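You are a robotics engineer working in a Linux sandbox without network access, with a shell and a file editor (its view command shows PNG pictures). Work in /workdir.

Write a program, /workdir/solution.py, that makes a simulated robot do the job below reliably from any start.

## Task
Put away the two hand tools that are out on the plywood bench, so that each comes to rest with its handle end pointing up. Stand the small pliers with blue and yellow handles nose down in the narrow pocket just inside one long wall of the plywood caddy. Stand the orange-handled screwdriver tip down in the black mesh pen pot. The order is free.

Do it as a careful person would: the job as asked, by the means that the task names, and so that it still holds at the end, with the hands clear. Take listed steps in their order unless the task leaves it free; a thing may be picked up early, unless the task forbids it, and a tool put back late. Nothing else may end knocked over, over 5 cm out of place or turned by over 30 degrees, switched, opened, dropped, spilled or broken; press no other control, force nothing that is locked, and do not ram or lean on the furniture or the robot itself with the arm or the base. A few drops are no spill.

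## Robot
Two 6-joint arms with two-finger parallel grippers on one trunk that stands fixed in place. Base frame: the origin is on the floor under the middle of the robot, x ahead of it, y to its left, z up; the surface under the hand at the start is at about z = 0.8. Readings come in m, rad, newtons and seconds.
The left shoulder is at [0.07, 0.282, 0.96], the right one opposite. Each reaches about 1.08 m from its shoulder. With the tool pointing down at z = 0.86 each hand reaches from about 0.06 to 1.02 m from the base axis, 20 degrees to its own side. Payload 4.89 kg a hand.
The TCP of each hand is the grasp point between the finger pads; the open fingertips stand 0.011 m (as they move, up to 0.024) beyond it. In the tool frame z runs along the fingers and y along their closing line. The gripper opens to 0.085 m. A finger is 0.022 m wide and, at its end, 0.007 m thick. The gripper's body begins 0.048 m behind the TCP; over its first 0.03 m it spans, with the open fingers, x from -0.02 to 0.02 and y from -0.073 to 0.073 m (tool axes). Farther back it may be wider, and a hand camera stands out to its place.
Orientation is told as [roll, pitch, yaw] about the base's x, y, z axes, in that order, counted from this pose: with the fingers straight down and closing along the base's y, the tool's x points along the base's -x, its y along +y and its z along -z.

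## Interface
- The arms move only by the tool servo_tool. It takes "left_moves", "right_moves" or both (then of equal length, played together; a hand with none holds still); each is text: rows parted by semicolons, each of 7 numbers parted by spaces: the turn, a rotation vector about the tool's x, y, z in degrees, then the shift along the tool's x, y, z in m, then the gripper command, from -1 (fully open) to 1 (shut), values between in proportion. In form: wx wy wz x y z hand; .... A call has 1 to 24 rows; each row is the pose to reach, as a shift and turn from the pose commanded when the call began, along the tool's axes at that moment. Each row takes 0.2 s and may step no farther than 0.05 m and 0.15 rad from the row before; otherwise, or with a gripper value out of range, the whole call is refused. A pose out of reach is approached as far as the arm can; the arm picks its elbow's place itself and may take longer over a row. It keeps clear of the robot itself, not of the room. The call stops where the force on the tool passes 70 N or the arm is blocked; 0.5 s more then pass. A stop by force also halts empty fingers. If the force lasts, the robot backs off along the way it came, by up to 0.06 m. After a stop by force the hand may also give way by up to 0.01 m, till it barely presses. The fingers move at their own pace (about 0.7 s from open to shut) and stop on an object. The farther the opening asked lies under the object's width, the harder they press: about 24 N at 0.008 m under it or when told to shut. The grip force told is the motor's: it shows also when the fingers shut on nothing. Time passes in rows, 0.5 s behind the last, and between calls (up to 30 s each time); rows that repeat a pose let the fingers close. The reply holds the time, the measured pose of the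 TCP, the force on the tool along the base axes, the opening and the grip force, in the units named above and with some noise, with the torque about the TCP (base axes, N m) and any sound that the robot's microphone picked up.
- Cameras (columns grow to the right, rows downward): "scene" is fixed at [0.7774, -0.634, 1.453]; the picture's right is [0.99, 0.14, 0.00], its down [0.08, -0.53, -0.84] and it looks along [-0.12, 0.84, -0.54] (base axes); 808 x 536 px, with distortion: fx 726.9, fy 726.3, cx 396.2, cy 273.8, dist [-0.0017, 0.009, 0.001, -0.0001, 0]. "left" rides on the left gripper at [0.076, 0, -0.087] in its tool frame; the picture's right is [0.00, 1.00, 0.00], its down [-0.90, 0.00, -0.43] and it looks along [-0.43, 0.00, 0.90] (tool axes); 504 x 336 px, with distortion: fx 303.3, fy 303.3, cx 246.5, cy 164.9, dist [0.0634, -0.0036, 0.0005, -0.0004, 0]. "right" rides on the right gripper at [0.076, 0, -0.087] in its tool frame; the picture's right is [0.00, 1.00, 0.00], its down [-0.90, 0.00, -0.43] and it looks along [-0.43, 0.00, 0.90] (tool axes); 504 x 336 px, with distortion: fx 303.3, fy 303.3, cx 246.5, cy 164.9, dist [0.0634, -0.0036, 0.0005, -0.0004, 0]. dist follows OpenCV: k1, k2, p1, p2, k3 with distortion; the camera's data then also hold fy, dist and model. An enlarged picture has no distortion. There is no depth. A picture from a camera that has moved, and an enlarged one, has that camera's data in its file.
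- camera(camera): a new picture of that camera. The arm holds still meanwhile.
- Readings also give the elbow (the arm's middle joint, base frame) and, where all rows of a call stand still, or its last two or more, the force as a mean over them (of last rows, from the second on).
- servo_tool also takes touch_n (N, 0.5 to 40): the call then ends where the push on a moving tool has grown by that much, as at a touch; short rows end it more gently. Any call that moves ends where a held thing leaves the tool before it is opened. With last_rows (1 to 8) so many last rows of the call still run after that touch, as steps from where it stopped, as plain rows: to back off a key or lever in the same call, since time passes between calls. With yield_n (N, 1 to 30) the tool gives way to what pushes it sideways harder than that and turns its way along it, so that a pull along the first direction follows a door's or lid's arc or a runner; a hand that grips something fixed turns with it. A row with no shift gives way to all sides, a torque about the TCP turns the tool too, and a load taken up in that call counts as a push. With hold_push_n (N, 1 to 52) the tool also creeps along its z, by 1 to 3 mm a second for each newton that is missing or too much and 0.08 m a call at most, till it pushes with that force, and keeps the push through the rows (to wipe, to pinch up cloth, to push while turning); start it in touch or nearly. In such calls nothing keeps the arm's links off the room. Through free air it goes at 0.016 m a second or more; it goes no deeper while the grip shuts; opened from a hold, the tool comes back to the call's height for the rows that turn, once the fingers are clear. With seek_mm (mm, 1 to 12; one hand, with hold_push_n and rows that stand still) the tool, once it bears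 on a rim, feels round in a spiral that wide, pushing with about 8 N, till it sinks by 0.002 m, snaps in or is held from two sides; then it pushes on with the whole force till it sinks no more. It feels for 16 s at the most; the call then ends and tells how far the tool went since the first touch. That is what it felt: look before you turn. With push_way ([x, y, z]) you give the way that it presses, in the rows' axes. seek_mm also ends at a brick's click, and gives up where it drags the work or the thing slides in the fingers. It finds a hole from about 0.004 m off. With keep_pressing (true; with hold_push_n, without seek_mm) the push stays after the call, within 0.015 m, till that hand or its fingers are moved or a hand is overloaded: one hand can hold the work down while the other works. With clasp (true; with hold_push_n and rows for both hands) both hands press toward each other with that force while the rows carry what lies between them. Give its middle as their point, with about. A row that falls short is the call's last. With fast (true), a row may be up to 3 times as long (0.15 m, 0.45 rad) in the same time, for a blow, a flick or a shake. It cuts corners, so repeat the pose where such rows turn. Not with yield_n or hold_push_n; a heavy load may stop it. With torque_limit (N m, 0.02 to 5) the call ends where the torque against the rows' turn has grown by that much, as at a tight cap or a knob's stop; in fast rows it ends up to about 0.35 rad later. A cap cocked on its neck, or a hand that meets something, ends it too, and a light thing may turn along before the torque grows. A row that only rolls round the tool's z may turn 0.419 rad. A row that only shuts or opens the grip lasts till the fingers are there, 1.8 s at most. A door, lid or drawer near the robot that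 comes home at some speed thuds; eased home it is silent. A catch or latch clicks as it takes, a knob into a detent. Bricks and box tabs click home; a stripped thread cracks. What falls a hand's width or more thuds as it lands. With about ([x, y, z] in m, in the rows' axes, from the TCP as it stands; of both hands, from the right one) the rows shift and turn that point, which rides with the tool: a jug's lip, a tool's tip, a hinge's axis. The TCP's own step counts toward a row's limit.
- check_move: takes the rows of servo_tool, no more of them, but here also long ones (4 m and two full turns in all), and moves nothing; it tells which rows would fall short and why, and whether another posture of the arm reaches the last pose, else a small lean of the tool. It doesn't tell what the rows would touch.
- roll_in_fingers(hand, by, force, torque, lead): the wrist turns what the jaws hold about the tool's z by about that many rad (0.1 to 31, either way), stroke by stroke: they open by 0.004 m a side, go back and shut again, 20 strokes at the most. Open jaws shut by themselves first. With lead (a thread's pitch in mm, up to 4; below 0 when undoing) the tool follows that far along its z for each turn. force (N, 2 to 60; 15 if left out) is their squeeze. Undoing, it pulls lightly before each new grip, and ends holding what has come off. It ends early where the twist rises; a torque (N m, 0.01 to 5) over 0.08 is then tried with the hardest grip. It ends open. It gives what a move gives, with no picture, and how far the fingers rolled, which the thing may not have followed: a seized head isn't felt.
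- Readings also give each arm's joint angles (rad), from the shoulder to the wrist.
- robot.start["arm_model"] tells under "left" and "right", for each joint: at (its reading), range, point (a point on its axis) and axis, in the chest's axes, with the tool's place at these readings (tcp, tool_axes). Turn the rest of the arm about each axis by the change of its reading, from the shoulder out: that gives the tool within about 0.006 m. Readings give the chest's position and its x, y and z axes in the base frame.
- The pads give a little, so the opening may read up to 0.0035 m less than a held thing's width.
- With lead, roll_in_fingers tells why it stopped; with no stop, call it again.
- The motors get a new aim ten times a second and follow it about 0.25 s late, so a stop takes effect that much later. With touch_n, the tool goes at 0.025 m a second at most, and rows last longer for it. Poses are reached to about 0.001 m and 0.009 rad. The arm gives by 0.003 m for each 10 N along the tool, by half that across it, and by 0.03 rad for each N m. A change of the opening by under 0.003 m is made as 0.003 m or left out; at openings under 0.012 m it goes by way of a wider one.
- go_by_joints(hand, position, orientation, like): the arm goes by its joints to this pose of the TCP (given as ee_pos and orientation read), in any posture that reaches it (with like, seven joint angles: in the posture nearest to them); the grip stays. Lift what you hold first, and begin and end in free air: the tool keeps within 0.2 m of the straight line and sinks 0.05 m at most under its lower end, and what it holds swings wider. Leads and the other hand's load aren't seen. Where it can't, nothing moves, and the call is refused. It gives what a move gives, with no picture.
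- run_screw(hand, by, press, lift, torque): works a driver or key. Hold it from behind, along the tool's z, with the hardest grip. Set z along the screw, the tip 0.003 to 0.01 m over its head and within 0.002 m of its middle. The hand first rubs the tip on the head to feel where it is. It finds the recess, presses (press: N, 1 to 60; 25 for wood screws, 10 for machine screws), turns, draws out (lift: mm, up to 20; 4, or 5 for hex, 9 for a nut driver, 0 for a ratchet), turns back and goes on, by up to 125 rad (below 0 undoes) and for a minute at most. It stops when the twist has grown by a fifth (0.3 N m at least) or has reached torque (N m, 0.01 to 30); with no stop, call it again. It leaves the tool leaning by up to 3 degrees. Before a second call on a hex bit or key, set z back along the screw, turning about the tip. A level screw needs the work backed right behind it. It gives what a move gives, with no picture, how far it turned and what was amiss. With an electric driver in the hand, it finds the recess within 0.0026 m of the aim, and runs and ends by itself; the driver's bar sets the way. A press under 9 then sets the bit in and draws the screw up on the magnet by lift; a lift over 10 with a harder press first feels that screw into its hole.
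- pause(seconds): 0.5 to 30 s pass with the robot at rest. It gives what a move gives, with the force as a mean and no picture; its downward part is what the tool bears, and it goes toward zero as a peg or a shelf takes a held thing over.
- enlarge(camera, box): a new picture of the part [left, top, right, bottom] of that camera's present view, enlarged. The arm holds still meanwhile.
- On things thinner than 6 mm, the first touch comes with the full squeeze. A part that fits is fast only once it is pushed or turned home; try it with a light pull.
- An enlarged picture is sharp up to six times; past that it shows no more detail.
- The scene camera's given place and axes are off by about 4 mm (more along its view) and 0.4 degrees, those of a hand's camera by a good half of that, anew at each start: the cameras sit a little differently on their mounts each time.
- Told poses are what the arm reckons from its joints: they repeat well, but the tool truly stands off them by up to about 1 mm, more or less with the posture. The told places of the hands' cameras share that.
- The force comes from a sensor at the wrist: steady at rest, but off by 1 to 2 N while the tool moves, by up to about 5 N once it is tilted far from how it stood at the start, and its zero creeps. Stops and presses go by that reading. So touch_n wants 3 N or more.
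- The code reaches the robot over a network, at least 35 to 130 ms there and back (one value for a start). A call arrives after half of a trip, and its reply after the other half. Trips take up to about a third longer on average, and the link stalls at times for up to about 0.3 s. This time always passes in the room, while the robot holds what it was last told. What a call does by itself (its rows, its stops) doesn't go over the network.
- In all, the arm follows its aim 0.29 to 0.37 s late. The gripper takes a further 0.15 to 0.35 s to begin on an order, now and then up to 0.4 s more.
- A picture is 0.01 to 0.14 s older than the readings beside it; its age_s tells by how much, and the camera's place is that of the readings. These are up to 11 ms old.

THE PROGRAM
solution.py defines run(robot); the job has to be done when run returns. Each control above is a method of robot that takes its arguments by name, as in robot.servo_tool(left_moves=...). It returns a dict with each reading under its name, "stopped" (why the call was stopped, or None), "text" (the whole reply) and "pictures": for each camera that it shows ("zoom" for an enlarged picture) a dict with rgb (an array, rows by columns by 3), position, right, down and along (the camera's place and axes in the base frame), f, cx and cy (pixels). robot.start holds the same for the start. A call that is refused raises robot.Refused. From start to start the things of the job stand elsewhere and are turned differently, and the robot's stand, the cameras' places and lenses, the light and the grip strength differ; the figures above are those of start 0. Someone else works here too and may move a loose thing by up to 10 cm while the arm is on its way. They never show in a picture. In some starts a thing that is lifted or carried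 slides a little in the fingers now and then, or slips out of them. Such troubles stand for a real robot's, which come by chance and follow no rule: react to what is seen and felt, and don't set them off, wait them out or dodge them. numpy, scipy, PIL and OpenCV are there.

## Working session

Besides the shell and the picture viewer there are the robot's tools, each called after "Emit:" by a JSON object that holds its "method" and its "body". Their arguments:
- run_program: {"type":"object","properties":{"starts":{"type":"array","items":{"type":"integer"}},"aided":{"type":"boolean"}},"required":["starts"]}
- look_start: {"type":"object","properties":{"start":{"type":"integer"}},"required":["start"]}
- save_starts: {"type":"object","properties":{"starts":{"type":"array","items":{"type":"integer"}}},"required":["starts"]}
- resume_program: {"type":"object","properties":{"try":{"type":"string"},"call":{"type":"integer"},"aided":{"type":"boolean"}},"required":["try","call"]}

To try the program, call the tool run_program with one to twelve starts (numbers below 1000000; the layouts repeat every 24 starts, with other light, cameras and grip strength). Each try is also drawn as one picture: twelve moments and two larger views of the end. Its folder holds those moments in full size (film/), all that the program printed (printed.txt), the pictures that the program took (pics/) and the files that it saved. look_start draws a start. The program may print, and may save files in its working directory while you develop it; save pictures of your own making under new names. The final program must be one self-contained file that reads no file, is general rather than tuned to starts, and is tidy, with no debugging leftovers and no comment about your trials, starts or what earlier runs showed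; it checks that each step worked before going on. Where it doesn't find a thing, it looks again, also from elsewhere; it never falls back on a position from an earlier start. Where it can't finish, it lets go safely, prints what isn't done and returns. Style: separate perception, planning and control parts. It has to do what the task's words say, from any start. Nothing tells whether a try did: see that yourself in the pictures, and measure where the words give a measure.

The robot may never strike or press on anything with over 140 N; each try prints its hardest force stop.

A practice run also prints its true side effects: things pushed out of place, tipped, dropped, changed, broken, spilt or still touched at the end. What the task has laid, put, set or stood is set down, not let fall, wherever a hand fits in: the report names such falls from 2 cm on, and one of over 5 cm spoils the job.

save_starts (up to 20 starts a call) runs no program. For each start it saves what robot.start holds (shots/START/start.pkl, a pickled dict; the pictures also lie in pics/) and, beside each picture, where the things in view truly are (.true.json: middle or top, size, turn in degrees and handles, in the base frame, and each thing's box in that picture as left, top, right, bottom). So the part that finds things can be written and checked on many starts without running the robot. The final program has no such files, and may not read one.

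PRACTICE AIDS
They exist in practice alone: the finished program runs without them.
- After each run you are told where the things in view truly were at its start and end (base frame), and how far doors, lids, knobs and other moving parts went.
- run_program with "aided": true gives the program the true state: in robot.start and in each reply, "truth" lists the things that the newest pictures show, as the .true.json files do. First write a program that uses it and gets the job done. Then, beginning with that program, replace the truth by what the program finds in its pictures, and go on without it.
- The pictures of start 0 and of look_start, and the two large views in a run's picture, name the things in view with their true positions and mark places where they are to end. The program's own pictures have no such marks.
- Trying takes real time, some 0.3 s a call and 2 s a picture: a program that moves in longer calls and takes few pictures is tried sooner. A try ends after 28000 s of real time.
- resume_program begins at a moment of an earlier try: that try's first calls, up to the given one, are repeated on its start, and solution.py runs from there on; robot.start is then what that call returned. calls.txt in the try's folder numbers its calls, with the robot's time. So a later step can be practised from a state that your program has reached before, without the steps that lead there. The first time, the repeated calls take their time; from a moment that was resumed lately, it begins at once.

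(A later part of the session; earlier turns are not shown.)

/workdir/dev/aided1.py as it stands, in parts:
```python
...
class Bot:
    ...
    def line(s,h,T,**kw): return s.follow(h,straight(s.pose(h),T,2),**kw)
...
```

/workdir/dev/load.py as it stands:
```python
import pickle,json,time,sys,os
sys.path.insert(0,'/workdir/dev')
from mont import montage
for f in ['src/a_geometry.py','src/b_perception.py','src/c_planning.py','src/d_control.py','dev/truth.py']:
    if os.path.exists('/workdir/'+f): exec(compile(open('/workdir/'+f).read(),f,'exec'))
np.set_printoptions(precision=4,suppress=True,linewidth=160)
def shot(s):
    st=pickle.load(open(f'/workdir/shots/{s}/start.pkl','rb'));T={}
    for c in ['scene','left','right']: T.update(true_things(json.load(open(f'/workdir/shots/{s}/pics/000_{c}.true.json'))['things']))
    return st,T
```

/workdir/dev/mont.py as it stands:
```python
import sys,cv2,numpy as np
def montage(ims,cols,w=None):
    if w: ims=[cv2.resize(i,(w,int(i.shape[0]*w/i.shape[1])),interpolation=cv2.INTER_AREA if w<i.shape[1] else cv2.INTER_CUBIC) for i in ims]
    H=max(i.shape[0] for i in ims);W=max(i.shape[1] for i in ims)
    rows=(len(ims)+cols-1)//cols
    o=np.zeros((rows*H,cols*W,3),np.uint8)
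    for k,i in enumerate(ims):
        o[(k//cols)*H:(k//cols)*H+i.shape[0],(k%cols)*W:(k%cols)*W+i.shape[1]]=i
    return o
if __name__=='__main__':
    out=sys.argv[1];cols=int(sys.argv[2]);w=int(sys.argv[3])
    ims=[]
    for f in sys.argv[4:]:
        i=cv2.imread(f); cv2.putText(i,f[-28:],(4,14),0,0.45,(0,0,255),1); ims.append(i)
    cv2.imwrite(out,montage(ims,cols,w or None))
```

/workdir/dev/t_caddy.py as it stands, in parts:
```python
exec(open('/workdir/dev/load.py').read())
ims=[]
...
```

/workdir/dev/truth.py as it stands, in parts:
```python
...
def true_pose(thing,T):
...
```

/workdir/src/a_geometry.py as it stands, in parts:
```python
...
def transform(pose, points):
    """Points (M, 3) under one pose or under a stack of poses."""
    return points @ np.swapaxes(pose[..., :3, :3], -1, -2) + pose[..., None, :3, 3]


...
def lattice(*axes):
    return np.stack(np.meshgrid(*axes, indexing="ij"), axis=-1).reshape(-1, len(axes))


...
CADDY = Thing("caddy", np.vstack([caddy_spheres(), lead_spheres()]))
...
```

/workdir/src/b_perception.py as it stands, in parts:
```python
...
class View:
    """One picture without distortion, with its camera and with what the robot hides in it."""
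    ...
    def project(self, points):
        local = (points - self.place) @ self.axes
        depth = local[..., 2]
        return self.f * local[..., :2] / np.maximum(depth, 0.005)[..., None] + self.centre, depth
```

View /workdir/dev/m1.png

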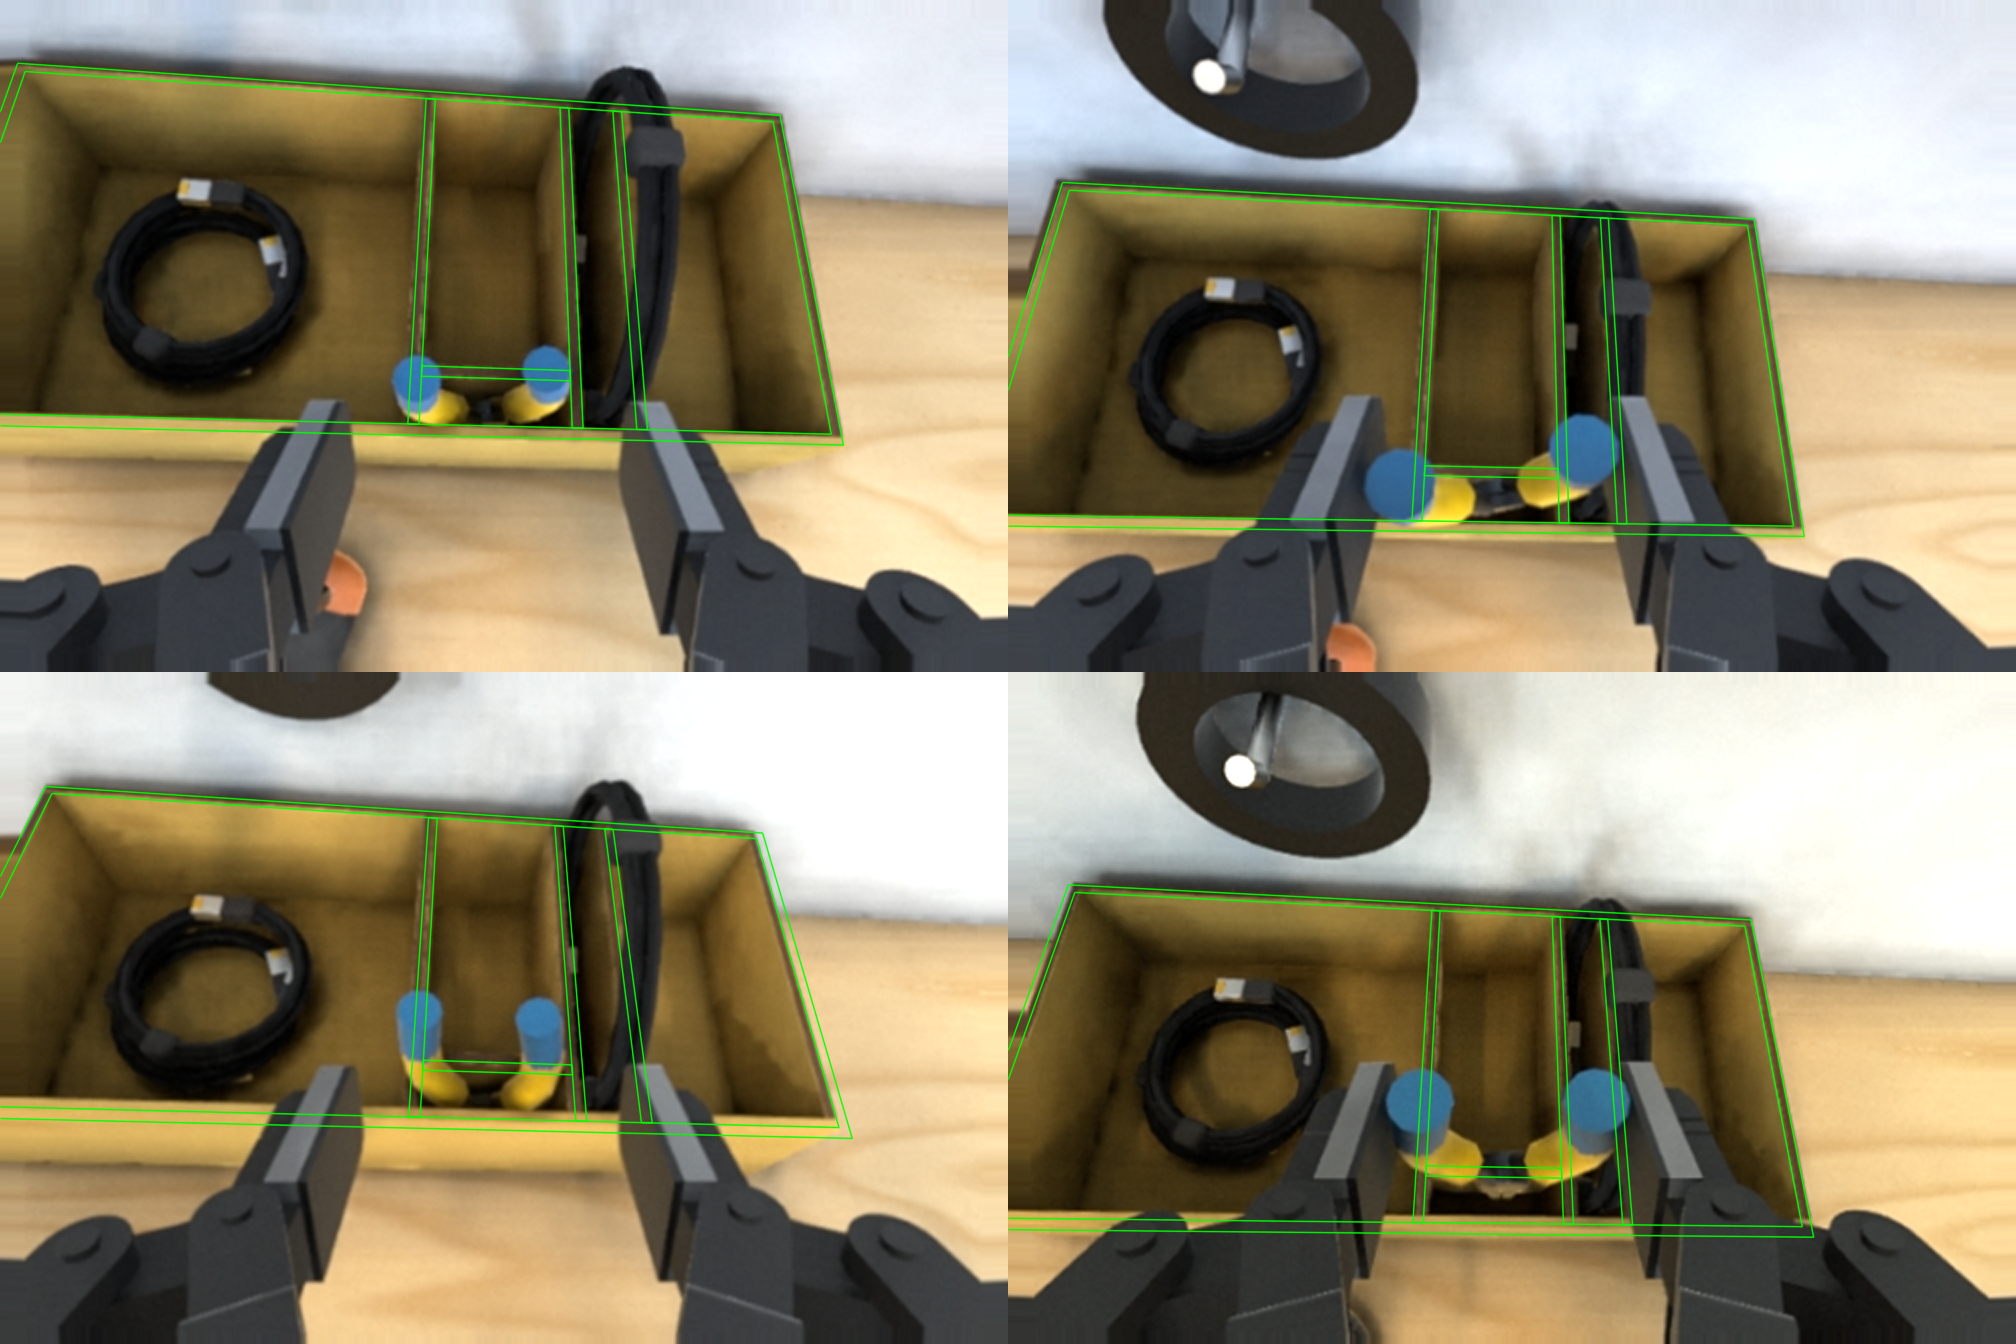

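```bash
cd /workdir && cat > dev/t_col.py <<'E'
exec(open('/workdir/dev/load.py').read())
import glob
def bench(v):
    uv,z=v.project(lattice(np.arange(0.4,0.9,0.01),np.arange(-0.2,0.2,0.01),[0.8]));uv=np.int32(uv)
    ok=(z>0)&np.all((uv>=0)&(uv<v.shape[::-1]),axis=1);c=v.rgb[uv[ok,1],uv[ok,0]]
    c=c[(c[:,0]>1.15*c[:,2])&(c[:,0]>60)]
    return np.median(c,axis=0)
def samp(v,P):
    uv,z=v.project(P);uv=np.int32(np.round(uv));ok=(z>0)&np.all((uv>=0)&(uv<v.shape[::-1]),axis=1);return v.rgb[uv[ok,1],uv[ok,0]]
D={k:[] for k in ['bench','blue','yellow','orange','dark','caddy','all']}
rng=np.random.default_rng(0)
B=[]
for run in sorted(glob.glob('runs/007_*'))+['runs/006_start2']:
    s=int(run.split('start')[1]);st,T=shot(s%24);C=true_pose(CADDY,T);ben={}
    for f in sorted(glob.glob(run+'/*.pkl')):
        d=pickle.load(open(f,'rb'));cam=d['cam'];v=View(d['wide'],0)
        if cam not in ben: ben[cam]=bench(v);B.append(ben[cam])
        b=ben[cam]
        if d['name'] in('park',):
            D['bench'].append(samp(v,lattice(np.arange(0.4,0.9,0.02),np.arange(-0.2,0.2,0.02),[0.8]))/b)
        if d['name'] in('done','back','entry','half') and cam!='scene':
            D['caddy'].append(samp(v,transform(C,lattice(np.arange(0,0.12,0.01),np.arange(-0.11,0.18,0.01),[0.066])))/b)
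        if d['name'] in('hover','pre','lift','entry','done') and 'zoom' in d:
            z=View(d['zoom'],0);i=z.rgb[::8,::8].reshape(-1,3)/b;D['all'].append(i)
print(np.array(B).round())
im=np.zeros((900,1800,3),np.uint8)+40
def put(c,col=None):
    c=np.maximum(c,0.02);f1=np.log(c[:,0]/c[:,1]);f2=np.log(c[:,2]/c[:,1]);l=c.mean(1)
    colr=np.clip(c*[150,130,100]*1.4,0,255)[:,::-1] if col is None else col
    x=np.clip(450+f1*400,0,899).astype(int);y=np.clip(300-f2*280,0,899).astype(int);im[y,x]=colr
    x=np.clip(900+l*550,900,1799).astype(int);im[y,x]=colr
A=np.vstack(D['all']);put(A)
for v in np.arange(-1,1.1,0.25): cv2.putText(im,'%.2f'%v,(int(450+v*400),890),0,0.4,(255,255,255));cv2.line(im,(int(450+v*400),870),(int(450+v*400),880),(255,255,255))
for v in np.arange(-2,1.1,0.25): cv2.putText(im,'%.2f'%v,(0,int(300-v*280)),0,0.4,(255,255,255));cv2.putText(im,'%.2f'%v,(880,int(300-v*280)),0,0.4,(255,255,255))
for v in np.arange(0,1.6,0.25): cv2.putText(im,'%.2f'%v,(int(900+v*550),890),0,0.4,(255,255,255))
cv2.imwrite('dev/m1.png',im)
for k in ('bench','caddy'):
    c=np.maximum(np.vstack(D[k]),0.02);F=np.c_[np.log(c[:,0]/c[:,1]),np.log(c[:,2]/c[:,1]),c.mean(1)];print(k);print(np.percentile(F,[2,10,25,50,75,90,98],axis=0).T)
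E
python dev/t_col.py
```

```text
[[152. 135.  99.]
 [165. 142. 103.]
 [169. 146. 104.]
 [161. 143. 112.]
 [138. 126.  98.]
 [179. 156. 115.]
 [186. 164. 123.]
 [169. 153. 117.]
 [166. 135.  96.]
 [170. 138.  97.]
 [147. 126.  94.]
 [163. 142. 106.]
 [164. 140. 107.]
 [143. 122.  92.]
 [195. 159. 117.]
 [222. 171. 119.]
 [175. 148. 106.]
 [171. 146. 106.]
 [151. 126.  90.]
 [164. 136.  98.]
 [143. 124.  95.]
 [139. 122.  95.]
 [147. 128. 102.]
 [185. 157. 117.]
 [171. 145. 108.]
 [179. 158. 117.]
 [234. 204. 146.]
 [168. 144. 101.]
 [138. 119.  86.]
 [149. 125.  90.]
 [185. 154. 108.]
 [157. 138. 101.]
 [161. 134.  96.]
 [158. 132. 100.]
 [159. 139. 104.]
 [190. 163. 124.]
 [190. 159. 118.]
 [178. 152. 115.]]
bench
[[-0.1804 -0.0544 -0.0159 -0.0039  0.0083  0.0222  0.0554]
 [-0.088  -0.0376 -0.0128  0.0079  0.0286  0.1465  0.3534]
 [ 0.2634  0.7342  0.9289  0.9953  1.038   1.0708  1.113 ]]
caddy
[[-0.4047 -0.0746  0.0529  0.0941  0.1265  0.1606  0.2572]
 [-1.2489 -0.7616 -0.5799 -0.4526 -0.2546  0.142   0.4211]
 [ 0.0565  0.1535  0.237   0.3491  0.4636  0.5714  0.6878]]
```

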